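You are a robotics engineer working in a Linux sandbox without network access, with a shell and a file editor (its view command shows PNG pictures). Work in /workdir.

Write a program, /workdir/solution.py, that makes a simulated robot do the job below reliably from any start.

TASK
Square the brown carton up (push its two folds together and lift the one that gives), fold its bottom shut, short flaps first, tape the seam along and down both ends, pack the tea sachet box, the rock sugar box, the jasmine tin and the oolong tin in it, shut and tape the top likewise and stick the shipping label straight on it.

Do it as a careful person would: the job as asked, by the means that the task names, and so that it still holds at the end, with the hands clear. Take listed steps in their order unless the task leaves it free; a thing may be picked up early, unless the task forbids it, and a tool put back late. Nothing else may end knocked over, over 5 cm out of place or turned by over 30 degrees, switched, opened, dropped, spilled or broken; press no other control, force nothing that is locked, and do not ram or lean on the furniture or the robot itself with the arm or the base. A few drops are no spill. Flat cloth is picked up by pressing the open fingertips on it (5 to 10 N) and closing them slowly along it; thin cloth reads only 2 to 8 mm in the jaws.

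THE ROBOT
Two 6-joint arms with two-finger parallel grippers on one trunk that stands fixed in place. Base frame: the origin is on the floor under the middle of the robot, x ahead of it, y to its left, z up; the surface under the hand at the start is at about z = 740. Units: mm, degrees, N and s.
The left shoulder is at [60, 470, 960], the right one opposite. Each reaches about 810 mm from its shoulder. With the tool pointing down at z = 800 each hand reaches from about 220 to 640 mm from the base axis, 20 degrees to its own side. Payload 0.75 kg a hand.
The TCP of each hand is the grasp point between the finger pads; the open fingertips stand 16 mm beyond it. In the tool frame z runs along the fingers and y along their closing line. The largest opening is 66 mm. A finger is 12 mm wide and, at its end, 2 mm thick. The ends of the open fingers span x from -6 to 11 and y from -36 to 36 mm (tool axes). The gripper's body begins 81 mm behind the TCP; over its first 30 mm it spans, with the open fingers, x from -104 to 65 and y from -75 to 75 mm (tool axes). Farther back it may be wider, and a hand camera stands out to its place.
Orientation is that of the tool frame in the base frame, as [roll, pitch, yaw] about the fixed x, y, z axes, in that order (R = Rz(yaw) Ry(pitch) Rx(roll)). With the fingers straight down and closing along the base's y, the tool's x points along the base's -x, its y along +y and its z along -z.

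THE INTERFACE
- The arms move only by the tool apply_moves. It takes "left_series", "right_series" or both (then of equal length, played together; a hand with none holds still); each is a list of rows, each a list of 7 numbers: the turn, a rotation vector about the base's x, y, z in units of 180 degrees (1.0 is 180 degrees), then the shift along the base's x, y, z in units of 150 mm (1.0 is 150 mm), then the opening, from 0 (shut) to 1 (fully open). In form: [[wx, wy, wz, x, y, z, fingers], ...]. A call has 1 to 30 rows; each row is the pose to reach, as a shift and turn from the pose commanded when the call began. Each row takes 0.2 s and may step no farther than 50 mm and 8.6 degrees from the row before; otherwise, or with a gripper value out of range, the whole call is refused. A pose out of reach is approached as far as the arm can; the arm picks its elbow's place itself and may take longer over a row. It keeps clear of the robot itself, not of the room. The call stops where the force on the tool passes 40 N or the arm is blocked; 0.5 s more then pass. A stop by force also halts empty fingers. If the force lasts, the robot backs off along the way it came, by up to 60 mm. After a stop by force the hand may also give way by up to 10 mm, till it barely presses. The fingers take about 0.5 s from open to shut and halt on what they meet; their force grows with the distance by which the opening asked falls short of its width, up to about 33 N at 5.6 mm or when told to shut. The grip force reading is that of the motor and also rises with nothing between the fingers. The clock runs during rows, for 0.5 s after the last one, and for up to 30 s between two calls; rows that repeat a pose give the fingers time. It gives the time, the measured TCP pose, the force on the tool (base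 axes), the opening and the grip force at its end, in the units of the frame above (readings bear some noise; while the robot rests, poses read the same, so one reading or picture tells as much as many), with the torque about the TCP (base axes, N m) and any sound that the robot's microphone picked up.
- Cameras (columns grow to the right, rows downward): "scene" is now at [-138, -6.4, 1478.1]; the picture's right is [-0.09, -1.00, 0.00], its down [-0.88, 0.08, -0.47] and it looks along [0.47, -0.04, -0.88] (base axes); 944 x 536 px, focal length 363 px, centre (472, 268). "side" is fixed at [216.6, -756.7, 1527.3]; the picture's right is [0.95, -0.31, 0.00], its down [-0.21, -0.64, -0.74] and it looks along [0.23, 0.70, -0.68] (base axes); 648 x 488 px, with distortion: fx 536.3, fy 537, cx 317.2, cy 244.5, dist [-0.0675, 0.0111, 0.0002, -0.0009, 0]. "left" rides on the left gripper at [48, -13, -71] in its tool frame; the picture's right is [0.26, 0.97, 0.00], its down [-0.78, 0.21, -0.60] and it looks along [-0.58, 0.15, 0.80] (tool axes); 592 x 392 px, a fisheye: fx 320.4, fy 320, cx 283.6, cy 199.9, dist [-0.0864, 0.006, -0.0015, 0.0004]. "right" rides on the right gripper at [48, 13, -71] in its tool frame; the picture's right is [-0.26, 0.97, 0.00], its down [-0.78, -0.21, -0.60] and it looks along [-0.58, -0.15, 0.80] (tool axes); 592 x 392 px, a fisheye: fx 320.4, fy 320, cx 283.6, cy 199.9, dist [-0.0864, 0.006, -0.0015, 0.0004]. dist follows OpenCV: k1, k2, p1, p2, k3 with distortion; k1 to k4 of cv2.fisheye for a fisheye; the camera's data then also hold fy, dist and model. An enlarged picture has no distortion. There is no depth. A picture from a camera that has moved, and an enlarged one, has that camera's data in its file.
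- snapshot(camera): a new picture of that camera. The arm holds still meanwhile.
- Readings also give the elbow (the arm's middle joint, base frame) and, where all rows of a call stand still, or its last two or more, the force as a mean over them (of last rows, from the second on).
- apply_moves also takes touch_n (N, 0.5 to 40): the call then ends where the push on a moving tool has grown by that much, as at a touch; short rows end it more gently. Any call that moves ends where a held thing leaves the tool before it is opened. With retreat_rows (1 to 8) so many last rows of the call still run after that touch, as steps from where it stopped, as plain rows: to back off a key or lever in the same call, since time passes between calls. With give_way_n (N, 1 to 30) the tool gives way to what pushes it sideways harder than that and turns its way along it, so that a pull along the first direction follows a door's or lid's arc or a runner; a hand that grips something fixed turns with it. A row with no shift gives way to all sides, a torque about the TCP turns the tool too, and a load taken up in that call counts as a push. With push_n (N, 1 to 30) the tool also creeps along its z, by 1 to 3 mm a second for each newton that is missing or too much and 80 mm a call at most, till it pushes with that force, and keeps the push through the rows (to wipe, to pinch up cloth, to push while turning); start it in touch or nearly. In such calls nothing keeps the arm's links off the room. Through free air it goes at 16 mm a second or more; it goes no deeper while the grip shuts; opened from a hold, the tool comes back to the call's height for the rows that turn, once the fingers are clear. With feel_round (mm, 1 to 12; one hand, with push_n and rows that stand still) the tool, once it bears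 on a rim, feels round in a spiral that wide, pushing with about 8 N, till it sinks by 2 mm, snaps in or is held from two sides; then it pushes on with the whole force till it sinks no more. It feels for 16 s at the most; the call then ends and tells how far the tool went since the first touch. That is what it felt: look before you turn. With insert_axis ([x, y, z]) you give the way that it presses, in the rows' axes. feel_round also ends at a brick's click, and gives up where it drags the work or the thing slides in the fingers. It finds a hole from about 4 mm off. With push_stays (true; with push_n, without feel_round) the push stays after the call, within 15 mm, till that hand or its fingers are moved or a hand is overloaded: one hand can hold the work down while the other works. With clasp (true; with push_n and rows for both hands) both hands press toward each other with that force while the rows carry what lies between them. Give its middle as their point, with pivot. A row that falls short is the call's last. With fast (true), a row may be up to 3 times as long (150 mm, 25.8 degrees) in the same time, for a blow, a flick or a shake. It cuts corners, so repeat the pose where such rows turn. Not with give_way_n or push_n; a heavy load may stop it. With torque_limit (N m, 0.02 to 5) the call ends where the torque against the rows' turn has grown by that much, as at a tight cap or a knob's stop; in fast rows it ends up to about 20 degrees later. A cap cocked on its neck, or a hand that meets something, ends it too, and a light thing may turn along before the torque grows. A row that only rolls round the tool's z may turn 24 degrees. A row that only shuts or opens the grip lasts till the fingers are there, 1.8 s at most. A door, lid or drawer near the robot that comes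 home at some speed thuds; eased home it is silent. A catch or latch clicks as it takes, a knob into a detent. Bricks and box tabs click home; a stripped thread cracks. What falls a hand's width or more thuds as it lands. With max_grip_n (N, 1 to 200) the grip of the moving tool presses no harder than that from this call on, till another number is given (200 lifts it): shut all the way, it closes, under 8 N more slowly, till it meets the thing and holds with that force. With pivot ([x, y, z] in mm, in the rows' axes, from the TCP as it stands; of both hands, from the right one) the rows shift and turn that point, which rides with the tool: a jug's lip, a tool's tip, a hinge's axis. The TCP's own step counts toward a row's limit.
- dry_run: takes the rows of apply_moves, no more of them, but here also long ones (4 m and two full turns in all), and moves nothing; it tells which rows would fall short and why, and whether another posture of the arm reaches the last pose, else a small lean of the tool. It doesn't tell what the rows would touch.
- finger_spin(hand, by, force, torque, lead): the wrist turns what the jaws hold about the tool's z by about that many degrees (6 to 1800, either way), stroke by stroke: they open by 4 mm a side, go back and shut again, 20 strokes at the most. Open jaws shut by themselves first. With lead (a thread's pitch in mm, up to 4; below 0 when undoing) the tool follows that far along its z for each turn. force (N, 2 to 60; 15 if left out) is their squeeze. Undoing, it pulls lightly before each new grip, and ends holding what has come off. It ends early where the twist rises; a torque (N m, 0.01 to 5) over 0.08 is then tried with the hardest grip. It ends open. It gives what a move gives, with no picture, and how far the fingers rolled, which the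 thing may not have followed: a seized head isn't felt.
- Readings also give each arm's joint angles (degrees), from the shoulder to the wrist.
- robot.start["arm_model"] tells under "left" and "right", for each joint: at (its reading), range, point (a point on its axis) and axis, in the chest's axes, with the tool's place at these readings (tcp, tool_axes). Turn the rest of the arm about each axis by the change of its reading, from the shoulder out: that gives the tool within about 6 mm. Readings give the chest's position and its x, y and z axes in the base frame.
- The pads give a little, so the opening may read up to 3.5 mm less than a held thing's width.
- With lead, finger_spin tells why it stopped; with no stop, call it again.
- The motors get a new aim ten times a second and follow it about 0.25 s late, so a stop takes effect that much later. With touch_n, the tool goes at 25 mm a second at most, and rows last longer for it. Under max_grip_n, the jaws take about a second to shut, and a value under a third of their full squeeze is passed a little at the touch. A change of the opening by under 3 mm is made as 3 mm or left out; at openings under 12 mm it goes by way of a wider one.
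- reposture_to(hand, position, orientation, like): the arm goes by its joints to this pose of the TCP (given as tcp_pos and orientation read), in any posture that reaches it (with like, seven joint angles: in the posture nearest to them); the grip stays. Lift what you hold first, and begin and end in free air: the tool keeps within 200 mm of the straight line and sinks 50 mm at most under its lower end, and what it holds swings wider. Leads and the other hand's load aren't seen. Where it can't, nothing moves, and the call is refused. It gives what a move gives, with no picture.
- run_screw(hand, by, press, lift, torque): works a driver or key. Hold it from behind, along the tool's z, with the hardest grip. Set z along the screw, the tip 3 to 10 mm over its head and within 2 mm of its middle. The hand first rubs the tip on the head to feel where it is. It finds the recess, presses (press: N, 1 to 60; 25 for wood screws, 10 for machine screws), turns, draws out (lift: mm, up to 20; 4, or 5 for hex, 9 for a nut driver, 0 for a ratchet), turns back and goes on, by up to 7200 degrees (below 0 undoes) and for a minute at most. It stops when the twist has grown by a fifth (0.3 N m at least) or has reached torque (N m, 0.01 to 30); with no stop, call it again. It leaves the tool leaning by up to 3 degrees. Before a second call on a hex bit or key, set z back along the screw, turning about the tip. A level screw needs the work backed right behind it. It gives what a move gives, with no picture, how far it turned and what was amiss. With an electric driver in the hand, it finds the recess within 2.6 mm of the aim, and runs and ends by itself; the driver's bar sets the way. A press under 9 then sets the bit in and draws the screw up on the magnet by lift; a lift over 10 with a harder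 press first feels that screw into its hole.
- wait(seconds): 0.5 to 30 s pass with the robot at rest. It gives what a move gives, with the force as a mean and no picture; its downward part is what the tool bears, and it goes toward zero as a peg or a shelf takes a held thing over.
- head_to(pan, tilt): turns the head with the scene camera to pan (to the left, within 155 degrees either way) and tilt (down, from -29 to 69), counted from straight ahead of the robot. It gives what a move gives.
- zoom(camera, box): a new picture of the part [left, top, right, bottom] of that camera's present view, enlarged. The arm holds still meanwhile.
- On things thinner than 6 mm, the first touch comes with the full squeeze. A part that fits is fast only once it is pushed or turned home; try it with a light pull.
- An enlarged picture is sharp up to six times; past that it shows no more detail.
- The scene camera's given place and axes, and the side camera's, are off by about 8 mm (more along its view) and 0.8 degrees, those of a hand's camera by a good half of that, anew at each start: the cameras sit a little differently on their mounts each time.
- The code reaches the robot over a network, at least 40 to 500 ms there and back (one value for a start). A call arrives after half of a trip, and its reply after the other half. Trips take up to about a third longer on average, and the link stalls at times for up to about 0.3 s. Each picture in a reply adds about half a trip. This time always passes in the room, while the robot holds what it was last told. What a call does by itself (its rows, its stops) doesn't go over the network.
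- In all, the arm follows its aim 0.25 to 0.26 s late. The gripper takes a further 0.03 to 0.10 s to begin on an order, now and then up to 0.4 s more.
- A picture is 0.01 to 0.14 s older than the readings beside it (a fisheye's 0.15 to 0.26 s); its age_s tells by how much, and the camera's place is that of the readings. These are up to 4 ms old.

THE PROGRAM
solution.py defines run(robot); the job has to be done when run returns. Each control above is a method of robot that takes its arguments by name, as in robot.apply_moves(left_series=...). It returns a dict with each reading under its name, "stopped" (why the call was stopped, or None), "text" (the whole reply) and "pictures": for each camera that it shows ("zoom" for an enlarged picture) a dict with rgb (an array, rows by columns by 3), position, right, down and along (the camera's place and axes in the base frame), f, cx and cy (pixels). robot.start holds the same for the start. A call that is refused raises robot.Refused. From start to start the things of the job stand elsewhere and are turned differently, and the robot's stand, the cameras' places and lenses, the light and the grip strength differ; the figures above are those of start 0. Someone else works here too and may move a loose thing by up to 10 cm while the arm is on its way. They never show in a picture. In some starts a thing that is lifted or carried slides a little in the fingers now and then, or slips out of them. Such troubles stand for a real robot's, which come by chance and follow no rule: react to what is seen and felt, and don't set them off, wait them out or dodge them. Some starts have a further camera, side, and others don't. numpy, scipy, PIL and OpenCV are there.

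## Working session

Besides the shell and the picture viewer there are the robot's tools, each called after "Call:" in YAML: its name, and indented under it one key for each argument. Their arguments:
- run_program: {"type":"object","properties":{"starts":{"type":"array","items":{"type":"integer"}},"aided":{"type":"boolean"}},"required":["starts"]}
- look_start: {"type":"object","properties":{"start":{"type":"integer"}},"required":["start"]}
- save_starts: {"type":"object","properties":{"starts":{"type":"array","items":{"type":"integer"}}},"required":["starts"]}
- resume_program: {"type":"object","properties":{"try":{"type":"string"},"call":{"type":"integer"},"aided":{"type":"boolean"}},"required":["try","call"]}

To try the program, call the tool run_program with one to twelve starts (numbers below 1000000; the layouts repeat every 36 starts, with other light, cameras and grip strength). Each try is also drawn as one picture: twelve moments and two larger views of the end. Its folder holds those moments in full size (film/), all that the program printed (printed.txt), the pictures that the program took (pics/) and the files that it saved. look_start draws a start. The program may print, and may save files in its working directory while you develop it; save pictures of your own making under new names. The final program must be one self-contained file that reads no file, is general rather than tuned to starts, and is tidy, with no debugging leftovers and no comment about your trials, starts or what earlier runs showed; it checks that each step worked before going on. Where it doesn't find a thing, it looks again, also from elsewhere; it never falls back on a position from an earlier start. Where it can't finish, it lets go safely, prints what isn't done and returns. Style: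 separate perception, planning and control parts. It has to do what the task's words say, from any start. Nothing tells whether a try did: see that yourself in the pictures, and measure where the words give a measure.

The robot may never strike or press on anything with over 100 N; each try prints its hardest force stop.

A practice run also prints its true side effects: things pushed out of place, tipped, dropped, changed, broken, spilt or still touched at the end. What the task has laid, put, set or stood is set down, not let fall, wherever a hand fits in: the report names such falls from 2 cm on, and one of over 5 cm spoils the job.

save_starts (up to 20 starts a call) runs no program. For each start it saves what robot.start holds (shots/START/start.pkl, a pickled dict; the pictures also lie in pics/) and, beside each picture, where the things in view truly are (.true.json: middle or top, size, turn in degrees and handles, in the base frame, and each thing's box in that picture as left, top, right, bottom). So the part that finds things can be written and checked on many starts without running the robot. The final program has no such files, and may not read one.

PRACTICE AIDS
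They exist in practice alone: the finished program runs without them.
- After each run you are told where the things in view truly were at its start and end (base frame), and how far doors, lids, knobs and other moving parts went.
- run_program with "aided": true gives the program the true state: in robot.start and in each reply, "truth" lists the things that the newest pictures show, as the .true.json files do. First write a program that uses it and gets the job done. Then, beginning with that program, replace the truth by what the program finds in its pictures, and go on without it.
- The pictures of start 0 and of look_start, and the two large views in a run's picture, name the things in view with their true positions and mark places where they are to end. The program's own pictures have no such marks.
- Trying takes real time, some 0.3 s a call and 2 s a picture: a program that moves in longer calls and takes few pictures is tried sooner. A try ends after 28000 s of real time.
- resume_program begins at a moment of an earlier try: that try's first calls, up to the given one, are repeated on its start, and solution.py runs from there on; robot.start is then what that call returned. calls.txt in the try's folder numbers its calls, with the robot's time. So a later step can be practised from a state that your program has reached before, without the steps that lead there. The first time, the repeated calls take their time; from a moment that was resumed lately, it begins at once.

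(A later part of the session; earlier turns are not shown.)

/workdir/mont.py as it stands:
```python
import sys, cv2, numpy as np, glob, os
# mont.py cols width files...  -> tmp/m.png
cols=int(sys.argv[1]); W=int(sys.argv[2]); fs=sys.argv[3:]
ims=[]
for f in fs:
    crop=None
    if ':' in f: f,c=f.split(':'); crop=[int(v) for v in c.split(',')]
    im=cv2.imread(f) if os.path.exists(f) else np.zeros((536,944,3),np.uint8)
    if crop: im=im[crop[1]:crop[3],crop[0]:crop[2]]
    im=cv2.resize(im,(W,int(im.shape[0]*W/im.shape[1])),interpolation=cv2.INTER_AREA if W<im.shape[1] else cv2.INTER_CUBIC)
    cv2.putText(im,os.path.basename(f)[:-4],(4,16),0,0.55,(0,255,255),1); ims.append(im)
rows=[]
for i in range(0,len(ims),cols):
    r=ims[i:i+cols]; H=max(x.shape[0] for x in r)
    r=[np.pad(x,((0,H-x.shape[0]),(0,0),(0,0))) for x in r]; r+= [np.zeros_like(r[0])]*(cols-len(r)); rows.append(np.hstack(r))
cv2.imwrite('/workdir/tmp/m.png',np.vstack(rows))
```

```bash
cd /workdir; sed -n 453,580p src/g_ways.py; grep -h gauge runs/103_start*/log.txt | awk '{print}' | python3 -c "
import sys,re
for l in sys.stdin:
    m=re.search(r'turn\(([-\d,]+)\).*err\(([-\d,]+)\) turn\(([-\d,]+)\)',l)
    if not m: print('?',l.strip()); continue
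    a,b,c=[eval(x) for x in m.groups()]
    if max(map(abs,b))>9 or abs(c[2])>3 or abs(a[2])>3: print(l.strip())
"; grep -h gauge runs/103_start*/log.txt | wc -l
```

```text
# ---- The tape gun

GUN_GRASP = Pose(vec(-54, -17.8, -4), frame(-Z, X))  # the tool in the gun's axes
GUN_HELD = GUN_GRASP.inverse()


def at_handle(gun, lean, opening):
    return Goal(gun.at(*GUN_GRASP.p), rot(gun.R[:, 0], lean) @ gun.R @ GUN_GRASP.R, opening)


def raising(gun, held, lean, spin, drag):
    """Goals that raise the gun from lying to hanging, while its nose bears it and is dragged back."""
    ahead = gun.R[:, 0]
    start, bearing = rot(ahead, lean) @ gun.R, rot(Z, spin) @ ahead
    turn = turn_of(frame(np.cross(bearing, Z), bearing * cos(80) - Z * sin(80)) @ start.T)
    goals = []
    for share in np.linspace(0, 1, 11):
        R = turned_by(turn * share) @ start
        tilt = np.degrees(np.arccos(R[2, 2]))
        nose = gun.at(*GUN_NOSE) - ahead * drag * share + Z * (12 * sin(tilt) + 2 * max(0, tilt - 66))
        goals.append(holding(Pose(nose - R @ GUN_NOSE, R), held))
    return goals + [raised(goals[-1], 60)]


def fetching(gun, lean, spin):
    grasp = at_handle(gun, lean, 50)
    return Way(RIGHT, [raised(backed(grasp, 50), 60), backed(grasp, 50), grasp, *raising(gun, GUN_HELD, lean, spin, 100)[1:]],
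               bend=-1)


FETCHES = list(itertools.product((10, 16, 6), (-45, -25, -65)))
GUN_RETURNS = list(itertools.product((1, 0.66, 0.33), (0, 20, -20), (0, 25, -25, 45, -45), (1, -1)))


def returning(gun, home, share, lean, pitch, roll):
    """The handle is taken from above and led a share of the way to the gun's home, while its nose slides along."""
    held = Pose(vec(-85, -17.8, 0), rot(X, lean) @ rot(Y, pitch) @ frame(-Z, X * roll)).inverse()
    turn = wrap(heading(home.R[:, 0]) - heading(gun.R[:, 0]))
    goals = [holding(Pose(gun.p + (home.p - gun.p) * part, rot(Z, turn * part) @ gun.R), held, 44)
             for part in np.linspace(0, share, 7)]
    return Way(RIGHT, [raised(goals[0], 70), goals[0], *[raised(goal, 6)._replace(opening=0) for goal in goals],
                       goals[-1]._replace(opening=0), raised(goals[-1], 70)])


def eased(held, share):
    """The gun thought of as having turned in the hand by only this share; its roller stays where it is."""
    R = turned_by(turn_of(held.R @ GUN_HELD.R.T) * share) @ GUN_HELD.R
    return Pose(held.at(*GUN_ROLLER) - R @ GUN_ROLLER, R)


def gun_balls(held):
    return cover(placed(held, GUN_PARTS))


def rolling(box, held, along, up, angle):
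    """The gun's roller in the seam's plane; angle is that of its handle over the way that it runs."""
    R = frame(-box.across, -box.along * cos(angle) - Z * sin(angle)) @ held.R.T
    return reaching(box.at(along, 0, up), R, 0, part=held.at(*GUN_ROLLER))


# The stations of the tape's run, as rolling takes them.
AT_END = 125.5
SLANTS = 150, 142, 134, 125  # at the first end; the flatter the gun lies, the less it twists in the grip
ABOVE_END = -170, 80, 110
FIRST_HALF = [(along, 12, 90) for along in (-90, -78, -60, -40)]
SECOND_HALF = *[(along, 12, 70) for along in (-15, 15, 50, 80)], (100, 12, 65)
OFF_EDGE = (116, 19, 50), (134, 12, 35), (137, -4, 22), (135, -20, 22)
CUTS = [(AT_END, -44, angle) for angle in (34, 42, 48, 54, 60)]
AFTER_END = (150, -55, 50), (170, 60, 65), (100, 120, 70)


def before_end(slant):
    return (-150, -40, slant), (-135, -42, slant)


def up_end(slant):
    return [(-AT_END, up, slant) for up in (-42, -31, -19)]


def roller_drop(slant, sunk):
    """A hand that seems to have sunk into the end has had the gun twisted in its grip. The roller is so much lower."""
    out, up, _ = rot(Z, slant - 180) @ (GUN_ROLLER - GUN_GRASP.p)
    return 3 + 1.85 * max(sunk, 0) * abs(out / up)


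def over_edge(slant):
    return (-128, 12, (slant + 118) / 2), (-116, 23, 108), (-92, 22, 90)


def down_end(box):
    """On a low carton, the handle has to rise as the roller goes down, to clear the robot's stand."""
    return [(AT_END, up, np.interp(box.rim + up, (780, 826, 860), (36, 22, 14))) for up in (-16, -26, -37, -48)]


def beside_tape(box, up, force=0):
    """The left hand holds the carton down by its far flap."""
    return at_long_flap(LEFT, box, 90, up + 2, force, reach=22, along=-10)


def from_edge(box):
    return *FIRST_HALF, *SECOND_HALF, *OFF_EDGE, *down_end(box), CUTS[-2], *AFTER_END[:2]


def taping_ways(box, slant, held=GUN_HELD):
    stations = ABOVE_END, *before_end(slant), (-AT_END, -5, slant), *over_edge(slant), *from_edge(box)
    return [Way(RIGHT, [rolling(box, held, *station) for station in stations], gun_balls(held), -1, wary=True),
            Way(LEFT, [astride(box, 110), astride(box, 0), astride(box, 45), beside_tape(box, 50), beside_tape(box, 0)])]


def wishes_for(*works):
    """What a place should have room for: these works and the taping that follows them, or else the works alone."""
    tapings = [partial(taping_ways, slant=slant) for slant in SLANTS[1:3]]
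    return [lambda box, each=each: [way for work in each for way in work(box)]
            for each in (*[(taping, *works) for taping in tapings], works)]


BOTTOM_WISHES = wishes_for(short_flap_ways, long_flap_ways)
TOP_WISHES = wishes_for(shutting_ways, short_flap_ways)
TAPING_WISHES = [partial(taping_ways, slant=slant) for slant in SLANTS[2:]]


def viewing_end(box, pitch, turn, roll):
    """The right hand's camera looks at the end that is turned away from the head."""
    way = rot(Z, turn) @ box.along * cos(pitch) - Z * sin(pitch)
    return reaching(box.at(-LONG / 2, 0, -25), frame(way, rot(way, roll) @ Z), FULL_OPENING, part=vec(-45, 0, 130))


# ---- The label
[383] gauge p(9,1,6) turn(-2,-10,1) 0.58/515 true roller err(0,-6,10) turn(4,-1,-1)
[514] gauge p(10,6,4) turn(-3,-6,8) 0.62/565 true roller err(5,-27,11) turn(0,-3,-8)
[525] gauge p(8,2,6) turn(-0,-8,4) 0.69/610 true roller err(2,-10,9) turn(2,-2,-3)
[800] gauge p(6,-2,7) turn(-1,-3,-1) 0.70/830 true roller err(1,10,-8) turn(-1,1,1)
[850] gauge p(7,5,-2) turn(2,4,5) 0.54/555 true roller err(2,-10,4) turn(-2,-3,-5)
[447] gauge p(13,14,12) turn(-1,-10,12) 0.75/665 true roller err(-3,1,1) turn(1,-0,0)
[845] gauge p(4,-3,9) turn(-1,-6,-2) 0.73/865 true roller err(-0,12,-5) turn(-1,0,1)
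[916] gauge p(20,8,11) turn(2,-8,7) 0.62/690 true roller err(-4,-14,5) turn(0,-3,-6)
[1070] gauge p(23,6,11) turn(0,-8,5) 0.58/625 true roller err(-3,-6,5) turn(3,-2,-3)
[1176] gauge p(4,-12,12) turn(-1,-10,-12) 0.60/640 true roller err(-2,2,-1) turn(-1,-1,-1)
[419] gauge p(0,0,-9) turn(-1,-1,-0) 0.64/570 true roller err(6,-6,11) turn(-1,-1,0)
[874] gauge p(3,-3,10) turn(-7,-6,-2) 0.71/830 true roller err(-1,9,-11) turn(2,2,2)
[924] gauge p(8,-2,-1) turn(-4,4,-2) 0.59/645 true roller err(-6,9,-21) turn(-2,5,2)
[413] gauge p(-1,-8,3) turn(-2,-3,-9) 0.59/505 true roller err(-4,34,-5) turn(-2,1,11)
[375] gauge p(4,4,0) turn(2,0,5) 0.60/640 true roller err(2,-7,2) turn(-0,-2,-4)
[750] gauge p(1,-8,3) turn(0,-2,-9) 0.57/530 true roller err(-8,33,-3) turn(-1,0,8)
82
```

```bash
cd /workdir; grep -v NONE runs/103_start5/log.txt | tail -14 | cut -c1-220; tail -22 runs/103_start5/roll.txt | cut -c1-200; tail -12 runs/103_start5/moves.txt | cut -c1-250; python3 mont.py 2 800 runs/103_start5/trouble812.png $(ls runs/103_start5/film/* | tail -1)
```

```text
  [731] see carton (362,18,137,88,88,54,45,-1,844) 0.89/2435 n1 err(3,0) y-0.6 
  [750] gauge p(1,-8,3) turn(0,-2,-9) 0.57/530 true roller err(-8,33,-3) turn(-1,0,8)
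  [763] see carton (362,18,137,88,88,54,45,-1,844) 0.80/3360 n3 err(3,-0) y-0.7 BTF:46 BW:92 FBF:90 FTF:53 LBF:90 LTF:88 LW:88 RTF:88
  [768] see carton (362,18,138,90,90,90,90,-1,844) 0.90/2020 n1 err(3,-0) y-0.9 BBF:90 BTF:90 BW:92 FBF:90 FTF:90 LBF:90 LTF:90 LW:88
  [768] slant 142
  [772] gauge p(1,-1,4) turn(-1,-3,-0) 0.69/805 true roller err(-0,4,-3) turn(-1,0,0)
  [784] gauge p(5,-1,5) turn(0,-4,-0) 0.64/590 true roller err(-2,2,0) turn(1,-1,-1)
   !! [807] heard: snap, rip
   !! [810] heard: snap
   !! [812] STOP stopped in row 6 (right hand): the arm was blocked; the commanded pose is now the measured one
  [812] TROUBLE stopped in row 6 (right hand): the arm was blocked; the commanded pose is now the measured one @ persist:2193 tape:2742 run_tape:2781
  [812]  | l p(409,51,846) miss(0,0,0) r0 F(-4,3,2) w4.7 | r p(200,197,956) miss(0,0,0) r0 F(0,1,-5) w22.6
   !! [814] STOP stopped in row 7 (right hand): the arm was blocked; the commanded pose is now the measured one
GAVE UP tape the top stopped in row 7 (right hand): the arm was blocked; the commanded pose is now the measured one
rip rip 4  [786] roll at(-93,-5,8) miss(3,5,4) ff7 F(-1,0,4) w21.7 TRUE (-97,-3,10) g90 ax 1,-1
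rip rip 5  [787] roll at(-80,-2,8) miss(2,2,1) ff7 F(-1,-2,6) w21.7 TRUE (-82,-3,10) g91 ax 3,-1
rip rip 6  [788] roll at(-60,0,8) miss(-0,-0,0) ff7 F(-2,-2,6) w21.7 TRUE (-62,1,10) g91 ax 4,-0
rip rip 7  [789] roll at(-42,1,8) miss(2,-1,0) ff7 F(-1,-3,7) w21.7 TRUE (-44,4,11) g90 ax 0,-0
rip rip 8  [793] roll at(-22,2,8) miss(7,-2,-0) ff7 F(-3,-4,7) w21.7 TRUE (-22,0,10) g69 ax 4,-1
rip rip 9  [794] roll at(-16,0,8) miss(1,-0,-0) ff7 F(-2,-2,6) w21.7 TRUE (-19,-1,10) g68 ax 4,-1
rip rip 10  [795] roll at(16,-0,8) miss(-1,0,-0) ff7 F(-3,-4,6) w21.7 TRUE (15,-2,10) g69 ax 4,-1
rip rip 11  [796] roll at(49,-0,9) miss(1,0,-0) ff7 F(-3,-2,5) w21.7 TRUE (48,-2,10) g68 ax 3,-1
rip rip 12  [797] roll at(80,2,9) miss(0,-2,-0) ff7 F(-4,-2,6) w21.7 TRUE (79,1,10) g68 ax 3,-0
rip rip 13  [798] roll at(101,0,9) miss(-1,-0,-0) ff7 F(-4,-3,4) w21.7 TRUE (99,-2,10) g63 ax 4,-1
rip rip 13  [800] swin at(135,1,-21) miss(-0,-1,1) ff0 F(1,0,-3) w21.7 TRUE (135,-0,-24) g24 ax 3,-1
rip rip 13  [801] roll at(134,1,-22) miss(1,-1,2) ff0 F(-1,-1,-3) w21.7 TRUE (135,-0,-24) g23 ax 3,-1
rip rip 14  [802] roll at(119,2,-25) miss(7,-2,9) ff6 F(12,8,-8) w21.7 TRUE (123,1,-32) g24 ax 3,-2
rip rip 14  [803] roll at(116,0,-20) miss(5,-0,4) ff6 F(11,5,-8) w22.0 TRUE (122,1,-30) g25 ax 3,-1
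rip rip 14  [804] roll at(113,2,-16) miss(5,-2,-10) ff6 F(10,4,-5) w22.3 TRUE (122,1,-30) g30 ax 2,-1
rip rip 14  [805] roll at(113,2,-20) miss(2,-2,-6) ff6 F(11,5,-5) w22.3 TRUE (121,1,-33) g30 ax 3,-1
rip rip 15  [806] roll at(112,-1,-37) miss(1,1,-0) ff6 F(10,4,-4) w22.3 TRUE (123,-2,-50) g34 ax 3,-1
snap rip 17  [807] roll at(112,0,-47) miss(1,-0,-1) ff6 F(11,4,-6) w22.3 TRUE (122,-0,-60) g37 ax 3,0
 0  [808] roll at(111,-1,-47) miss(1,1,3) ff4 F(9,5,-7) w22.3 TRUE (123,-0,-59) g40 ax 3,-0
 0  [809] roll at(109,-1,-47) miss(2,1,3) ff4 F(6,3,-5) w22.3 TRUE (122,-0,-58) g48 ax 3,-0
snap 1  [810] roll at(110,-1,-47) miss(-0,1,3) ff4 F(8,4,-8) w22.3 TRUE (123,-0,-55) g54 ax 3,-0
snap 1  [811] swin at(150,-2,-55) miss(-0,2,-0) ff0 F(-5,-5,-3) w22.6 TRUE (164,-1,-63) g56 ax 3,-0
  [758] begin<approach | r p(575,-153,1096) miss(-1,2,5) r1 F(1,1,-7) w21.7
  [764] tape<persist | l p(307,70,922) miss(-1,-2,-1) r0 F(1,-0,1) w66.0
  [765] tape<persist | l p(306,67,920) miss(1,2,1) r0 F(-2,4,0) w66.0
  [766] tape<persist | l p(308,70,921) miss(-1,-2,0) r1 F(0,2,-2) w66.0
  [767] tape<persist | l p(304,72,844) miss(3,-4,2) r1 F(-3,6,27) w53.6
  [769] start_tape<start_tape | r p(612,-192,908) miss(2,-0,-4) r1 F(-4,-1,-2) w21.7
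  [773] start_tape<start_tape | r p(603,-179,897) miss(-0,0,1) r0 F(3,1,-7) w21.7
  [774] start_tape<start_tape | r p(602,-178,896) miss(1,-1,3) r1 F(5,1,-7) w21.7
  [775] start_tape<start_tape | r p(601,-178,900) miss(2,-0,-0) r1 F(4,2,-7) w21.7
  [790] run_tape<tape | l p(305,68,889) miss(2,0,2) r0 F(0,-0,-3) w51.5
  [791] run_tape<tape | l p(406,51,888) miss(1,0,-2) r0 F(-5,3,1) w5.3
  [792] run_tape<tape | l p(410,51,844) miss(-3,-1,2) r1 F(-2,3,21) w3.4
```

View /workdir/tmp/m.png

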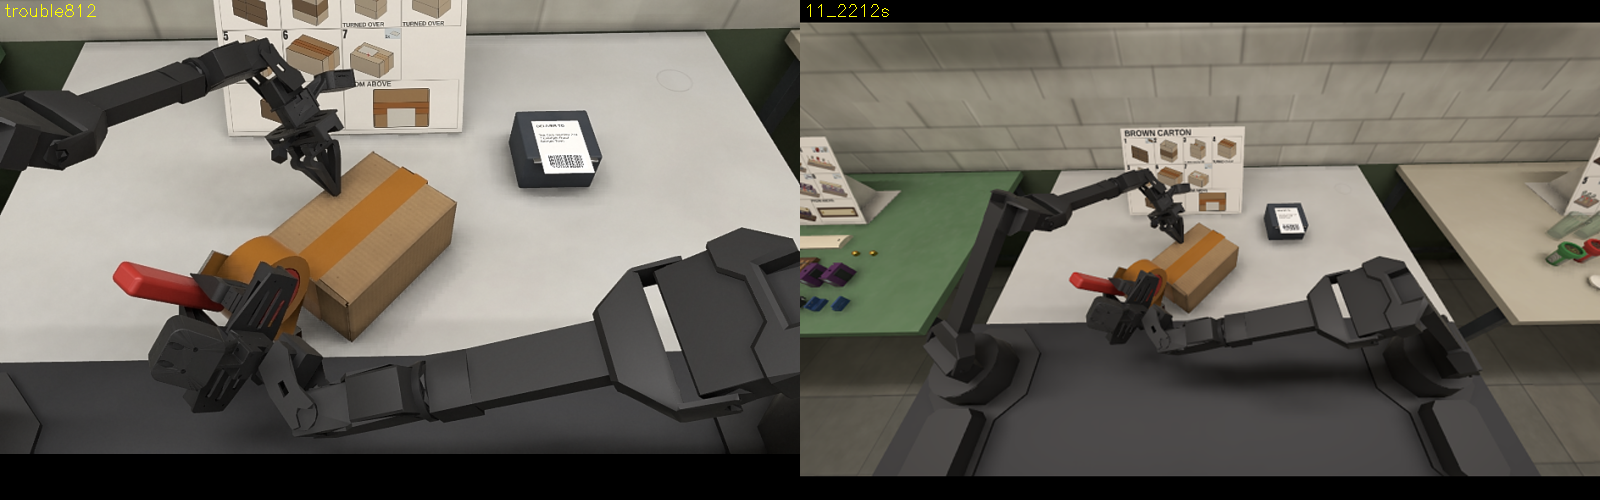

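```bash
cd /workdir; cat src/b_control.py; tail -6 runs/103_start5/calls.txt | cut -c1-300; ls runs/103_start5/ck*
```

```text
# ======================================================================================
# Control
# ======================================================================================

FRICTION_LAG = np.array([0.18, 0.22, 0.13, 0.18, 0.25, 0.23])  # degrees that an unloaded joint trails by
STIFFNESS = np.array([2.7, 2.6, 3.0, 1.27, 1.3, 0.6])         # N m per degree
JOINT_ROWS = np.array([0.3, 0.3, 0.25, 0.12, 0.17, 0.15])      # rows that a free move takes for each degree
STRAIGHT_WRIST = 14                                            # with less bend, a pose hardly fixes the posture
NO_FORCE = np.zeros(3)

# A tool pose, the opening in mm, and a force for the tool to exert at a point given in its own axes.
Goal = namedtuple('Goal', 'p R opening force point', defaults=(None, NO_FORCE, TIP))


class Unreachable(Trouble):
    """An arm has no posture or no free way for a goal."""


class Stopped(Trouble):
    """The robot ended a move early."""


def joint_lead(hand, q, play, force, point):
    """How far the joints' aim must lead q to make up for friction and sag and to exert the force."""
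    points, axes, p, R = arm_chain(hand, q)
    out = np.cross(axes[1], Z)
    upper, fore = (points[2] - points[1]) @ out / 300, (points[3] - points[2]) @ out / 300
    droop = axes @ np.cross(R[:, 2], -Z)
    sag = vec(0, upper + 0.7 * fore + 0.15 * droop[1], 0.45 * fore + 0.1 * droop[2], 0.45 * droop[3],
              0.25 * droop[4], 0)
    torque = np.sum(axes * np.cross(p + R @ point - points, force), axis=1) / 1000
    flex = torque / STIFFNESS
    return (FRICTION_LAG + 0.72 * np.abs(sag - 0.3 * flex)) * play - 1.05 * sag + flex


def between(a, b, share):
    R = turned_by(turn_of(b.R @ a.R.T) * share) @ a.R
    mix = [u + (v - u) * share for u, v in ((a.p, b.p), (a.opening, b.opening), (a.force, b.force))]
    return Goal(mix[0], R, mix[1], mix[2], b.point)


def cut(last, ways, step, turn):
    """Cuts the hands' ways, which are played together and follow on from their last goals, into short steps."""
    fine = {hand: [] for hand in ways}
    for goals in zip(*ways.values()):
        goals = {hand: goal if goal.opening is not None else goal._replace(opening=last[hand].opening)
                 for hand, goal in zip(ways, goals)}
        count = max(max(np.linalg.norm(goal.p - last[hand].p) / step,
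                        np.linalg.norm(turn_of(goal.R @ last[hand].R.T)) / turn,
                        np.linalg.norm(goal.force - last[hand].force) / 5, 1) for hand, goal in goals.items())
        count = int(np.ceil(count - 1e-6))
        for hand, goal in goals.items():
            fine[hand] += [between(last[hand], goal, (k + 1) / count) for k in range(count)]
        last = goals
    return fine


class Arm:
    """What is wanted of one arm, what it was told, and what it reads."""

    def __init__(self, hand, reply):
        self.hand = hand
        self.offsets = np.zeros(6)
        self.read(reply)
        self.goal = Goal(self.p, self.R, self.opening)
        self.trim = np.zeros(3), np.eye(3)
        self.plan_q, self.play = self.q, np.zeros(6)
        self.sent = self.aim(self.goal, self.q, self.play)

    def read(self, reply):
        self.told = (vec(*reply[self.hand + '_tcp_pos']),
                     Rotation.from_euler('xyz', reply[self.hand + '_orientation'], degrees=True).as_matrix())
        rough = np.delete(reply[self.hand + '_joint angles'], 2)
        exact = next_posture(self.hand, *self.told, rough, jump=3)
        self.q = (rough if exact is None else exact) + self.offsets
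        self.p, self.R = arm_chain(self.hand, self.q)[2:]
        self.force = vec(*reply[self.hand + '_contact_force'])
        self.opening = float(reply[self.hand + '_gripper_width'])

    def calibrate(self, offsets):
        """From now on, poses are those that the arm truly has if its joints are that far beyond their readings."""
        change, self.offsets = offsets - self.offsets, offsets.copy()
        self.q, self.plan_q = self.q + change, self.plan_q + change
        self.p, self.R = arm_chain(self.hand, self.q)[2:]
        p, R = arm_chain(self.hand, self.plan_q)[2:]
        self.goal = self.goal._replace(p=p, R=R)

    def at(self, point):
        return self.p + self.R @ point

    def goal_at(self, q):
        return Goal(*arm_chain(self.hand, q)[2:], self.goal.opening)

    def miss(self, point=TIP):
        """From where a point of the tool is to where it is wanted."""
        return self.goal.p + self.goal.R @ point - self.at(point)

    def aim(self, goal, q, play):
        p, R = arm_chain(self.hand, q - self.offsets + joint_lead(self.hand, q, play, goal.force, goal.point))[2:]
        return p + self.trim[0], R @ self.trim[1]

    def plan(self, goals):
        """For each goal of a finely cut way: the goal, its posture, the joints' play and the pose to ask for."""
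        q, play, rows = self.plan_q, self.play, []
        for goal in goals:
            new = next_posture(self.hand, goal.p, goal.R, q)
            if new is None:
                raise Unreachable(f'the {self.hand} arm cannot reach {np.round(goal.p)}')
            q, play = new, np.clip(play + (new - q) / 0.1, -1, 1)
            rows.append((goal, q, play, self.aim(goal, q, play)))
        return rows

    def learn(self):
        """In free air, what the tool misses its goal by is added to all further aims."""
        self.trim = self.trim[0] + self.goal.p - self.p, self.trim[1] @ self.R.T @ self.goal.R
        self.plan_q = self.q

    def steer(self, by):
        self.trim = self.trim[0] + by, self.trim[1]

    def stay(self):
        """Takes the place where the tool stands for its goal."""
        self.goal = self.goal._replace(p=self.p, R=self.R, force=NO_FORCE)
        self.plan_q = self.q


class Motion:
    """Moves the arms along straight ways, making up for their soft joints."""

    def __init__(self, robot):
        self.robot = robot
        self.arms = {hand: Arm(hand, robot.start) for hand in HANDS}
        self.sounds = []

    def __getitem__(self, hand):
        return self.arms[hand]

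    def call(self, name, **arguments):
        try:
            reply = getattr(self.robot, name)(**arguments)
        except self.robot.Refused as refusal:
            raise Unreachable(f'the robot refused a call: {refusal}') from refusal
        for line in reply['text'].splitlines():
            if line.startswith('heard:'):
                self.sounds += line[len('heard:'):].replace(',', ' ').split()
        if 'left_tcp_pos' in reply:
            for arm in self.arms.values():
                arm.read(reply)
        return reply

    def rest(self, seconds):
        self.call('wait', seconds=seconds)

    def cut(self, ways, step, turn):
        """The ways in short steps, shorter still where the wrist's joints turn fast."""
        ahead = list(zip(*cut({hand: self[hand].goal for hand in ways}, ways, step, turn).values()))
        done, now = [[self[hand].goal for hand in ways]], [self[hand].plan_q for hand in ways]
        while ahead:
            then = [next_posture(hand, goal.p, goal.R, q, jump=16) for hand, goal, q in zip(ways, ahead[0], now)]
            stuck = [k for k, q in enumerate(then) if q is None]
            if not stuck:
                done.append(ahead.pop(0))
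                now = then
                continue
            a, b = done[-1][stuck[0]], ahead[0][stuck[0]]
            if np.linalg.norm(b.p - a.p) / 4 + np.linalg.norm(turn_of(b.R @ a.R.T)) < 0.3:
                raise Unreachable(f'the {list(ways)[stuck[0]]} arm cannot reach {np.round(b.p)}')
            ahead.insert(0, [between(u, v, 0.5) for u, v in zip(done[-1], ahead[0])])
        return dict(zip(ways, zip(*done[1:])))

    def reaches(self, ways):
        try:
            for hand, goals in self.cut(ways, 28, 5.5).items():
                self[hand].plan(goals)
        except Unreachable:
            return False
        return True

    def move(self, ways, step=28, turn=5.5, free=True, **options):
        """Plays the hands' lists of goals; free says that they end in free air, where a miss can be learned from."""
        plans = {hand: self[hand].plan(goals) for hand, goals in self.cut(ways, step, turn).items()}
        count = len(next(iter(plans.values())))
        for first in range(0, count, 24):
            part = {hand: rows[first:first + 24] for hand, rows in plans.items()}
            reply = self.call('apply_moves', **self.series(part), **options)
            for hand, rows in part.items():
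                arm = self[hand]
                arm.goal, arm.plan_q, arm.play, arm.sent = rows[-1]
            if reply['stopped']:
                if 'now the measured one' in reply['stopped']:
                    for arm in self.arms.values():
                        arm.stay()
                        arm.sent = arm.told
                raise Stopped(reply['stopped'])
        if free:
            for hand in ways:
                self[hand].learn()

    def series(self, part):
        """The rows for apply_moves; an overlong step is halved for all hands."""
        rows = {}
        for hand, plan in part.items():
            p0, R0 = self[hand].sent
            rows[hand] = np.array([[0] * 6 + [self[hand].goal.opening]]
                                  + [[*turn_of(R @ R0.T), *(p - p0), goal.opening] for goal, _, _, (p, R) in plan])
        steps = np.max([np.maximum(np.linalg.norm(np.diff(r[:, :3], axis=0), axis=1) / 8.3,
                                   np.linalg.norm(np.diff(r[:, 3:6], axis=0), axis=1) / 48) for r in rows.values()], 0)
        times = np.concatenate([k + np.arange(1, int(s) + 2) / (int(s) + 1) for k, s in enumerate(steps)])
        scale = [180] * 3 + [150] * 3 + [FULL_OPENING]
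        series = {}
        for hand, r in rows.items():
            r = np.column_stack([np.interp(times, np.arange(len(r)), column) for column in r.T]) / scale
            r[:, 6] = np.clip(r[:, 6], 0, 1)
            series[hand + '_series'] = r.tolist()
        return series

    def follow(self, hand, path, pace=1.0):
        """Moves a hand through these postures, joint by joint."""
        arm, goals = self[hand], []
        for start, end in zip(path, path[1:]):
            count = int(np.abs(end - start) @ JOINT_ROWS / pace) + 1
            steps = list(np.linspace(start, end, count + 1)[1:])
            if start[4] * end[4] < 0:
                goals += [arm.goal_at(q) for q in steps if q[4] * np.sign(start[4]) > STRAIGHT_WRIST]
                if goals:
                    self.move({hand: goals}, 48, 8, free=False)
                goals, steps = [], [q for q in steps[:-1] if q[4] * np.sign(end[4]) > STRAIGHT_WRIST] + [end]
                self.reposture(hand, steps[0])
            goals += [arm.goal_at(q) for q in steps]
        self.move({hand: goals}, 48, 8)

    def reposture(self, hand, q):
        """Brings an arm into a posture by its joints, as is needed to pass the straight wrist."""
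        arm = self[hand]
        arm.trim, arm.play = (np.zeros(3), np.eye(3)), np.zeros(6)
        p, R = arm.aim(arm.goal_at(q), q, arm.play)
        self.call('reposture_to', hand=hand, position=p.tolist(), like=np.insert(q - arm.offsets, 2, 0).tolist(),
                  orientation=Rotation.from_matrix(R).as_euler('xyz', degrees=True).tolist())
        arm.goal, arm.plan_q, arm.sent = arm.goal_at(q), q, (p, R)

    def go(self, hand, *goals, **options):
        self.move({hand: list(goals)}, **options)

    def together(self, *pairs, **options):
        """Moves both hands through pairs of goals."""
        self.move({hand: [pair[hand] for pair in pairs] for hand in HANDS}, **options)

    def shifted(self, hand, by, **changes):
        goal = self[hand].goal
        return goal._replace(p=goal.p + by, **changes)

    def shift(self, hand, by, **options):
        self.go(hand, self.shifted(hand, by), **options)

    def settle(self, *hands, within=1.2):
        """Brings hands in free air closer to their goals."""
        for _ in range(2):
            off = [hand for hand in hands if np.linalg.norm(self[hand].miss()) > within]
            if off:
                self.move({hand: [self[hand].goal] for hand in off})

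    def grip(self, hand, opening, **options):
        self.go(hand, *[self[hand].goal._replace(opening=opening)] * 2, free=False, **options)

    def feel(self, hand, direction, reach, step=3.0, point=TIP):
        """Goes on in short steps till the tool is held back. Says whether it was."""
        arm = self[hand]
        start, force = np.clip(arm.miss(point) @ direction, -1, 1), arm.force
        for _ in range(int(np.ceil(reach / step))):
            self.shift(hand, direction * step, free=False)
            if arm.miss(point) @ direction - start > 2.5 or (force - arm.force) @ direction > 9:
                return True
        return False
809 2203.2 s apply_moves
810 2204.8 s apply_moves
811 2206.7 s apply_moves
812 2208.6 s apply_moves
813 2209.0 s zoom
814 2211.5 s apply_moves
runs/103_start5/ck130.pkl
runs/103_start5/ck187.pkl
runs/103_start5/ck227.pkl
runs/103_start5/ck282.pkl
runs/103_start5/ck404.pkl
runs/103_start5/ck462.pkl
runs/103_start5/ck515.pkl
runs/103_start5/ck654.pkl
runs/103_start5/ck730.pkl
runs/103_start5/ck82.pkl
```

```bash
cd /workdir; cat src/z_dev.py | head -120; cat go.sh
```

```text
# ---------------------------------------------------------------- dev harness
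import sys, pickle, glob, json, os, time, traceback
np.set_printoptions(precision=1, suppress=True, linewidth=200)
def iv(v): return '(' + ','.join('%.0f' % x for x in v) + ')'
class Spy:
    """wraps the robot: counts calls, keeps the truth"""
    def __init__(s, robot, n=0):
        s.r = robot; s.start = robot.start; s.Refused = robot.Refused; s.n = n; s.last = robot.start; s.truth = {}; s.fresh = set(); s.tf = (0, np.zeros(3)); s.note(robot.start)
    def note(s, r):
        if 'truth' in r:
            s.fresh = {t['name'] for t in r['truth']}; s.truth.update({t['name']: t for t in r['truth']})
    def __getattr__(s, name):
        def f(**kw):
            try: r = getattr(s.r, name)(**kw)
            except s.Refused as e: print('   !! [%d] REFUSED %s %s' % (s.n, name, str(e)[:200])); raise
            s.n += 1; s.last = r; s.note(r)
            for l in r.get('text', '').split('\n'):
                if l.strip() and not 'joints allow' in l and not l.startswith(('heard: rip' * ('roll' not in VERB) or 'time_s', 'time_s', 'left_', 'right_', 'chest', 'head pan', 'stopped in', 'truth', 'stops so far')) and name in ('apply_moves', 'wait'): print('   !! [%d]' % s.n, l[:200]) if l != 'heard: rip' else print('~', end='')
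            if r.get('stopped'): print('   !! [%d] STOP' % s.n, str(r['stopped'])[:110])
            return r
        return f
SPY = JOB = None
def angs():
    return ' '.join(sorted(''.join(w[0] for w in n.split()[2:]).upper() + ':%.0f' % t['now'] for n, t in SPY.truth.items() if 'now' in t and n in SPY.fresh and 'carton' in n))
def tf(p): return rot(Z, SPY.tf[0]) @ vec(*p) + SPY.tf[1]
TRUE = {GUN: 'red tape gun', FEEDER: 'shipping label', CARTON: 'brown carton'}
def versus(name, thing):
    t = SPY.truth.get(TRUE.get(name, name))
    if not t or TRUE.get(name, name) not in SPY.fresh: return angs() if name == CARTON else ''
    c, yaw = tf(t['centre']), t['yaw'] + SPY.tf[0]
    if isinstance(thing, Box):
        l = np.linalg.solve(np.column_stack([thing.along, thing.across, Z]), c - thing.at()); return 'err%s y%.1f %s' % (iv((l[0], l[1] - 76.75 * np.sign(l[1]))), wrap(yaw - thing.yaw, 180), angs())
    if isinstance(thing, Tube): return 'err%s y%.1f %s' % (iv(c[:2] - thing[:2]), wrap(yaw + 90 - thing.yaw), angs()[:14] if not is_flat(thing) else '')
    return 'err%s y%.0f t%d' % (iv((c - thing.p)[:2 if name == FEEDER else 3]), 0 if 'tin' in name else wrap(yaw - heading(thing.R[:, 0]), 90), t['tilt'])
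def short(thing): return iv(thing) if isinstance(thing, (Box, Tube)) else iv(thing.p) + ('TIP' if abs(thing.R[2, 2]) < .9 else '')
LASTFIT = [None]
_sound = sound
def sound(found, length):
    LASTFIT[0] = found; return _sound(found, length)
def fitq(): f = LASTFIT[0]; return '%.2f/%d' % (f.share, f.length) if f else '-'
VERB = set()
def wrapm(cls, name, after):
    old = getattr(cls, name)
    def new(self, *a, **k):
        r = old(self, *a, **k); after(self, r, *a, **k); return r
    new.__name__ = name; setattr(cls, name, new)
def _note(self, r, name, pictures, *a):
    v = versus(name, self.world[name]) if r else ''
    big = r and name != CARTON and v and max(abs(float(x)) for x in v[4:v.index(')')].split(',')) > 4
    if not r or big or name == CARTON or 'see' in VERB: print('  [%d] see %s %s %s n%d %s' % (SPY.n, name[:9], short(self.world[name]) if r else 'NONE', fitq(), len(pictures), v))
wrapm(Crew, 'note', _note)
def rep(m, tag='', hands=HANDS):
    if tag in ('roll', 'swing_gun'):
        k = m[RIGHT]; b = JOB.world[CARTON]; A = np.array([b.along, b.across, Z])
        return print('  [%d] %s at%s miss%s ff%.0f F%s w%.1f %s' % (SPY.n, tag[:4], iv(b._replace(skew=0).local(k.at(k.goal.point))), iv(A @ k.miss(k.goal.point)), np.linalg.norm(k.goal.force), iv(A @ k.force), k.opening, roller_truth()))
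    print('  [%d] %s' % (SPY.n, tag) + ''.join(' | %s p%s miss%s r%.0f F%s w%.1f' % (h[0], iv(k.at(TIP)), iv(k.miss(k.goal.point)), np.linalg.norm(turn_of(k.goal.R @ k.R.T)), iv(k.force), k.opening) for h in hands for k in [m[h]]))
def _move(self, r, ways, *a, **k):
    f = sys._getframe(2); names = []
    while f: names.append(f.f_code.co_name); f = f.f_back
    mine = [n for n in names if hasattr(Job, n)]
    if mine and mine[0] in VERB: rep(self, mine[0], list(ways))
    if mine and mine[0] in ('push_folds', 'close_on_folds'):
        L, R = self[LEFT], self[RIGHT]; e = JOB.world[CARTON].left
        print('[%d] %s ff%.0f R%.1f/%.1f L%.1f gap%.1f miss%.1f FR%s FL%s' % (SPY.n, mine[0][:5], np.linalg.norm(R.goal.force), R.at(TOE)[2] - TABLE, R.at(TOE)[2] + R.miss(TOE)[2] - TABLE, L.at(TOE)[2] - TABLE, (L.at(TOE) - R.at(TOE)) @ e, R.miss(TOE) @ e,
              iv((R.force @ e, R.force[2])), iv((L.force @ e, L.force[2]))), file=open('sq.txt', 'a'))
    if mine and mine[0] in ('roll', 'swing_gun') and 'roll' not in VERB:
        o = sys.stdout; sys.stdout = open('roll.txt', 'a'); print(' '.join(self.sounds[-2:]), len(self.sounds), end=''); rep(self, mine[0]); sys.stdout.close(); sys.stdout = o
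    elif mine and mine[0] not in ('push_folds', 'close_on_folds'):
        o = sys.stdout; sys.stdout = open('moves.txt', 'a'); rep(self, '<'.join(mine[:2]), list(ways)); sys.stdout.close(); sys.stdout = o
wrapm(Motion, 'move', _move)
def true_gun():
    k = JOB.motion[RIGHT]; t = SPY.truth.get('red tape gun')
    if not t or 'red tape gun' not in SPY.fresh or RIGHT not in JOB.held: return None
    c = tf(t['centre']); d = unit(tf(t['handles'][0]) - c); R0 = k.R @ JOB.held[RIGHT][1].R
    def res(v):
        R = turned_by(v) @ R0; x = R[:, 0]
        return np.r_[(R @ unit(vec(-93.5, -17.8, 0)) - d) * 57 / 0.5, (np.degrees(np.arccos(R[2, 2])) - t['tilt']) / 0.35, wrap(heading(x) - t['yaw'] - SPY.tf[0]) * np.hypot(x[0], x[1]) / 0.35, v / 8]
    return Pose(c, turned_by(optimize.least_squares(res, np.zeros(3)).x) @ R0)
def true_box():
    b = JOB.world[CARTON]; t = SPY.truth['brown carton']; w = [v['now'] for n, v in SPY.truth.items() if n.endswith(('left wall', 'right wall')) and n in SPY.fresh]
    yaw = b.yaw + wrap(t['yaw'] + SPY.tf[0] - b.yaw, 180); b = b._replace(yaw=yaw, skew=w[0] - 90 if w else b.skew); c = tf(t['centre'])
    c = c - b.across * 76.75 * np.sign((c - b.at()) @ b.across); return b._replace(x=c[0], y=c[1])
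def roller_truth():
    g = true_gun()
    if g is None: return ''
    b = true_box(); l = np.linalg.solve(np.column_stack([b.along, b.across, Z]), g.at(*GUN_ROLLER) - b.at()); a = -g.R[:, 2]
    return 'TRUE %s g%.0f ax %.0f,%.0f' % (iv(l), atan2(-g.R[2, 0], -g.R[:, 0] @ b.along) % 360, wrap(heading(a) - heading(b.across)), np.degrees(np.arcsin(a[2])))
def _gauge(self, held):
    k = self.motion[RIGHT]; g = true_gun(); o = ''
    if g: o = 'true roller err%s turn%s' % (iv(k.R.T @ (g.at(*GUN_ROLLER) - k.at(held.at(*GUN_ROLLER)))), iv(k.R.T @ turn_of(g.R @ (k.R @ held.R).T)))
    print('  [%d] gauge p%s turn%s %s %s' % (SPY.n, iv(held.p - GUN_HELD.p), iv(turn_of(held.R @ GUN_HELD.R.T)), fitq(), o))
wrapm(Job, 'gauge_gun', _gauge)
_tape_shown = tape_shown
def tape_shown(picture, box, end):
    r = _tape_shown(picture, box, end); a = np.arange(-62, 63, 2)
    st = [(end * 113.5, up) for up in range(-90, 0, 2)] if end else [(x, 0) for x in range(-110, 111, 2)]
    v, = picture.sample(vec(*[[box.at(s, y, u) for y in a] for s, u in st]), 'tape'); t = v > np.median(v[:, np.abs(a) > 36], axis=1, keepdims=True) + 0.07; ok = t.sum(1) > 14
    print('  [%d] tape end %d: %s length %d, across %s' % (SPY.n, end, r, 2 * ok.sum(), iv([a[row].mean() for row in t[ok][::max(ok.sum() // 3, 1)]]))); savepic('tape%d_%d' % (SPY.n, end), picture.view); return r
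_find_label = find_label
def find_label(pictures, guess, loose):
    r = _find_label(pictures, guess, loose); t = SPY.truth.get('shipping label'); b = JOB.world[CARTON]; savepic('label%d' % SPY.n, pictures[-1].view)
    print('  [%d] label %s %s | true %s' % (SPY.n, r and '%s y%.1f t%.0f' % (iv(b.local(r.p)), wrap(heading(r.R[:, 1]) - 90 - b.yaw), np.degrees(np.arccos(r.R[2, 2]))), fitq(), t and '%s y%.1f t%d' % (iv(b.local(tf(t['centre']))), wrap(t['yaw'] + SPY.tf[0] - b.yaw, 90), t['tilt']))); return r
def _survey(self, r):
    P = [(vec(*(t[:2] if n == CARTON else t.p[:2])), vec(*SPY.truth[TRUE.get(n, n)]['centre'][:2])) for n, t in self.world.items() if TRUE.get(n, n) in SPY.truth and n != LEAFLET]
    if len(P) > 3:
        A, B = map(np.array, zip(*P)); a, b = A - A.mean(0), B - B.mean(0); th = atan2(np.sum(b[:, 0] * a[:, 1] - b[:, 1] * a[:, 0]), np.sum(a * b))
        SPY.tf = th, flat(A.mean(0) - rot(Z, th)[:2, :2] @ B.mean(0))
    c = self.sight.calibration; c.shots, c.marks, c.pairs = [], [], []
wrapm(Crew, 'survey', _survey)
_withdraw = Job.withdraw
def withdraw(self):
    e = sys.exc_info()[1]
    if e: print('  [%d] TROUBLE %s @ %s' % (SPY.n, str(e)[:100], ' '.join('%s:%d' % (f.name, f.lineno) for f in traceback.extract_tb(e.__traceback__) if hasattr(Job, f.name)))); rep(self.motion)
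    if e and 'do not give' not in str(e):
        try: savepic('trouble%d' % SPY.n, self.sight.enlarged(vec(380, -40, 800), 330).view)
        except Exception as x: print('no pic', x)
    _withdraw(self)
Job.withdraw = withdraw
#!/bin/bash
# usage: go.sh "args of play"  -> dev solution.py
echo "def run(robot): play(robot, $1)" > tmp/run.py; ./bld.sh tmp/run.py
```

```bash
cd /workdir; cat src/f_room.py | sed -n 1,156p; grep -n "LIMIT\|RANGE" src/a_geom.py | head; sed -n 1,67p src/g_ways.py
```

```text
# ======================================================================================
# Planning: free ways through the room
# ======================================================================================

# Balls (x, y, z, radius) that cover a finger, reckoned from its pad, and the rest of the left hand.
FINGER_BALLS = vec((0, 2, 11, 6), (0, 4, 1, 8), (-1, 6, -12, 11), (-2, 10, -30, 16), (-3, 15, -54, 21))
HAND_BALLS = vec(*[(-5, y, -91, 25) for y in (-58, -29, 0, 29, 58)], (-90, 0, -117, 34), (-50, 0, -115, 26),
                 (49, -13, -80, 20), (32, 0, -110, 20), (-6, 0, -135, 36), (-3, 0, -168, 36))
NO_BALLS = np.zeros((0, 4))
JOINT_LEVERS = np.radians([500, 550, 450, 150, 220, 130])
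PARKED = vec(0, -25, 112, 0, 90, 0)
MARGIN = 25
OWN_ROOM = block((-400, -700, TABLE + 25), (PLATFORM_EDGE + 12, 700, PLATFORM_TOP + 12))


def arm_balls(hand, q, opening, load=NO_BALLS):
    """Balls that cover the forearm, the hand and what it holds."""
    points, _, p, R = arm_chain(hand, q)
    finger = FINGER_BALLS + vec(0, opening / 2, 0, 0)
    own = np.vstack([finger, finger * vec(1, -1, 1, 1), HAND_BALLS * vec(1, OUTWARD[hand], 1, 1), load])
    own[:, :3] = p + own[:, :3] @ R.T
    return np.vstack([own, np.column_stack([np.linspace(points[2], points[3], 7), np.full(7, 40)])])


def cover(blocks):
    """Balls that cover these blocks."""
    balls = []
    for part in blocks:
        cell = np.clip(part.half.min(), 14, 24)
        counts = np.ceil(part.half / cell).astype(int)
        radius = 0.8 * np.linalg.norm(part.half / counts)
        balls += [(*(part.p + part.R @ (((2 * vec(*index) + 1) / counts - 1) * part.half)), radius)
                  for index in np.ndindex(*counts)]
    return vec(*balls)


class Space:
    """Where one arm can be: clear of these blocks and of the other arm's balls."""

    def __init__(self, hand, blocks, other=NO_BALLS, load=NO_BALLS):
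        self.hand, self.blocks, self.other, self.load = hand, stacked(blocks), other, load

    def clearance(self, q, opening):
        balls = arm_balls(self.hand, q, opening, self.load)
        apart = np.linalg.norm(balls[:, None, :3] - self.other[:, :3], axis=2) - balls[:, 3:] - self.other[:, 3]
        return min((self.blocks.distance(balls[:, :3]) - balls[:, 3]).min(), apart.min(initial=np.inf))

    def route(self, start, end, opening):
        """Postures that lead from start to end; near these two, the way may be as narrow as it is there."""
        ends = [(q, self.clearance(q, opening) - 2) for q in (start, end)]

        def free(q):
            needed = min(MARGIN, *[gap + 0.1 * np.abs(q - at) @ JOINT_LEVERS for at, gap in ends])
            return self.clearance(q, opening) >= needed

        def advance(a, b):
            """How far the straight way from a to b is free."""
            for q in np.linspace(a, b, int(np.abs(b - a) @ JOINT_LEVERS / 22) + 2)[1:]:
                if not free(q):
                    break
                a = q
            return a

        def joined(a, b):
            return np.allclose(advance(a, b), b)

        chance = np.random.default_rng(0)
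        trees, aim = ([[start]], [[end]]), start
        for turn in range(400):
            reached = []
            for tree in trees:
                branch = min(tree, key=lambda path: np.abs(path[-1] - aim) @ JOINT_LEVERS)
                tip = advance(branch[-1], aim)
                reached.append(branch + [tip])
                if abs(tip[4]) > STRAIGHT_WRIST:
                    tree.append(reached[-1])
            if all(np.allclose(path[-1], aim) for path in reached):
                return shortened(reached[0][:-1] + reached[1][::-1], joined)
            aim = chance.dirichlet((1, 1, 0.6)) @ vec(start, end, PARKED)
            aim = np.clip(aim + chance.normal(size=6) * vec(8, 10, 10, 14, 14, 20) * (1 + turn / 60),
                          JOINT_LOW + 8, np.minimum(JOINT_HIGH - 8, vec(180, 180, 145, 180, 180, 180)))
            aim[4] = np.copysign(max(abs(aim[4]), STRAIGHT_WRIST + 4), start[4] if start[4] * end[4] > 0 else aim[4])
        raise Unreachable(f'no free way for the {self.hand} arm')


def shortened(path, joined):
    short, index = [path[0]], 0
    while index < len(path) - 1:
        index = next(k for k in range(len(path) - 1, index, -1) if k == index + 1 or joined(path[index], path[k]))
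        short.append(path[index])
    return short


def tracks(hand, goals):
    """The runs of postures in which the arm can follow these goals, each with the room that its joints keep."""
    first = goals[0]._replace(opening=goals[0].opening or 0)
    fine = [first] + cut({hand: first}, {hand: goals[1:]}, 20, 5)[hand]
    for q in postures(hand, first.p, first.R):
        run = []
        for goal in fine:
            q = next_posture(hand, goal.p, goal.R, q)
            if q is None:
                break
            run.append(q)
        else:
            run = np.array(run)
            room = min((run - JOINT_LOW).min(), (JOINT_HIGH - run).min(), np.abs(run[:, 4]).min() / 2,
                       (run[:, 2].min() - 24) / 2, 150 - run[:, 2].max())
            yield list(zip(run, fine)), room


# Goals that one hand is to follow, the balls of its load, the side to which its wrist must bend (0 for either),
# whether it needs a wide berth of the robot's stand, and what is in its way, if that differs from the other ways.
Way = namedtuple('Way', 'hand goals load bend wary blocks', defaults=(NO_BALLS, 0, False, None))


def each_hand(*pairs):
    return [Way(hand, [pair[hand] for pair in pairs]) for hand in HANDS]


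def rate(way, blocks):
    """How well the arm can follow the way, from 0 (not at all) to 1, and the posture in which to begin."""
    space, best = Space(way.hand, (way.blocks or blocks) + [OWN_ROOM] * way.wary, load=way.load), (0, None)
    for run, room in tracks(way.hand, way.goals):
        if run[0][0][4] * way.bend >= 0 and room > 0:
            gap = min(space.clearance(q, goal.opening) for q, goal in run[::-2])
            score = min(room / 8, (gap + 4) / 16, 1)
            if score > best[0]:
                best = score, run[0][0]
    return best


def rate_all(ways, blocks, to_beat=0):
    """How well the worst of the ways can be followed."""
    worst = 1
    for way in ways:
        worst = min(worst, rate(way, blocks)[0])
        if worst <= to_beat:
            break
    return worst


def choose(options, ways_for, blocks, enough=0.99, least=0):
    """The first of the options whose ways are good enough, else the best one."""
    best, chosen = least, None
    for option in options:
        score = rate_all(ways_for(option), blocks, best)
        if score > best:
            best, chosen = score, option
        if best >= enough:
            break
    if best == least:
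        raise Unreachable('there is no room for the arms')
    return chosen


# ======================================================================================
# Planning: the hands' goals for each handling
# ======================================================================================

def reaching(point, R, opening, force=NO_FORCE, part=TIP):
    """The goal that brings a part of the tool to the point."""
    return Goal(point - R @ part, R, opening, force, part)


def leaning(out, lean):
    """The axes of a hand that points down, with its camera toward out, and that leans that way."""
    return frame(-Z * cos(lean) - out * sin(lean), out)


def raised(goal, by):
    return goal._replace(p=goal.p + Z * by)


def backed(goal, by):
    return goal._replace(p=goal.p - goal.R[:, 2] * by)


def holding(thing, held, opening=0):
    """The goal at which a thing that is held like this, in the tool's axes, has the given pose."""
    R = thing.R @ held.R.T
    return Goal(thing.p - R @ held.p, R, opening)


def in_tool(goal, thing):
    return Pose(goal.p, goal.R).inverse().place(thing)


def for_both(goal_of):
    """Turns a function that gives one hand's goal into one that gives the pair of goals."""
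    return lambda *values, **named: {hand: goal_of(hand, *values, **named) for hand in HANDS}


def shifts(start, end, count=8, pivot=0):
    """The carton at the stations of a move to the end's place and heading; it turns about a point pivot to its left."""
    first, last = (vec(carton.x, carton.y, 0) + toward(carton.yaw + 90) * pivot for carton in (start, end))
    stations = []
    for share in np.linspace(0, 1, count + 1):
        yaw = start.yaw + wrap(end.yaw - start.yaw) * share
        x, y, _ = first + (last - first) * share - toward(yaw + 90) * pivot
        stations.append(start._replace(x=x, y=y, yaw=yaw))
    return stations


def stands_at(carton, place, within):
    return max(np.hypot(carton.x - place.x, carton.y - place.y), 3 * abs(wrap(carton.yaw - place.yaw))) < within


def places(carton, xs, ys, yaws):
    """The carton at all these places and headings, the nearest to the first ones first."""
    found = sorted(itertools.product(xs, ys, yaws), key=lambda v: np.linalg.norm((vec(*v) - (xs[0], ys[0], yaws[0])) * (1, 1, 3)))
    return [carton._replace(x=x, y=y, yaw=yaw) for x, y, yaw in found]


def safe_places(world, carton, spots):
    """Those of the places that are well on the table, or else the ones that are most so."""
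    found = places(carton, *spots)
    least = min(max(map(world.footing, found)) - 5, 0)
    return [place for place in found if world.footing(place) >= least]
```

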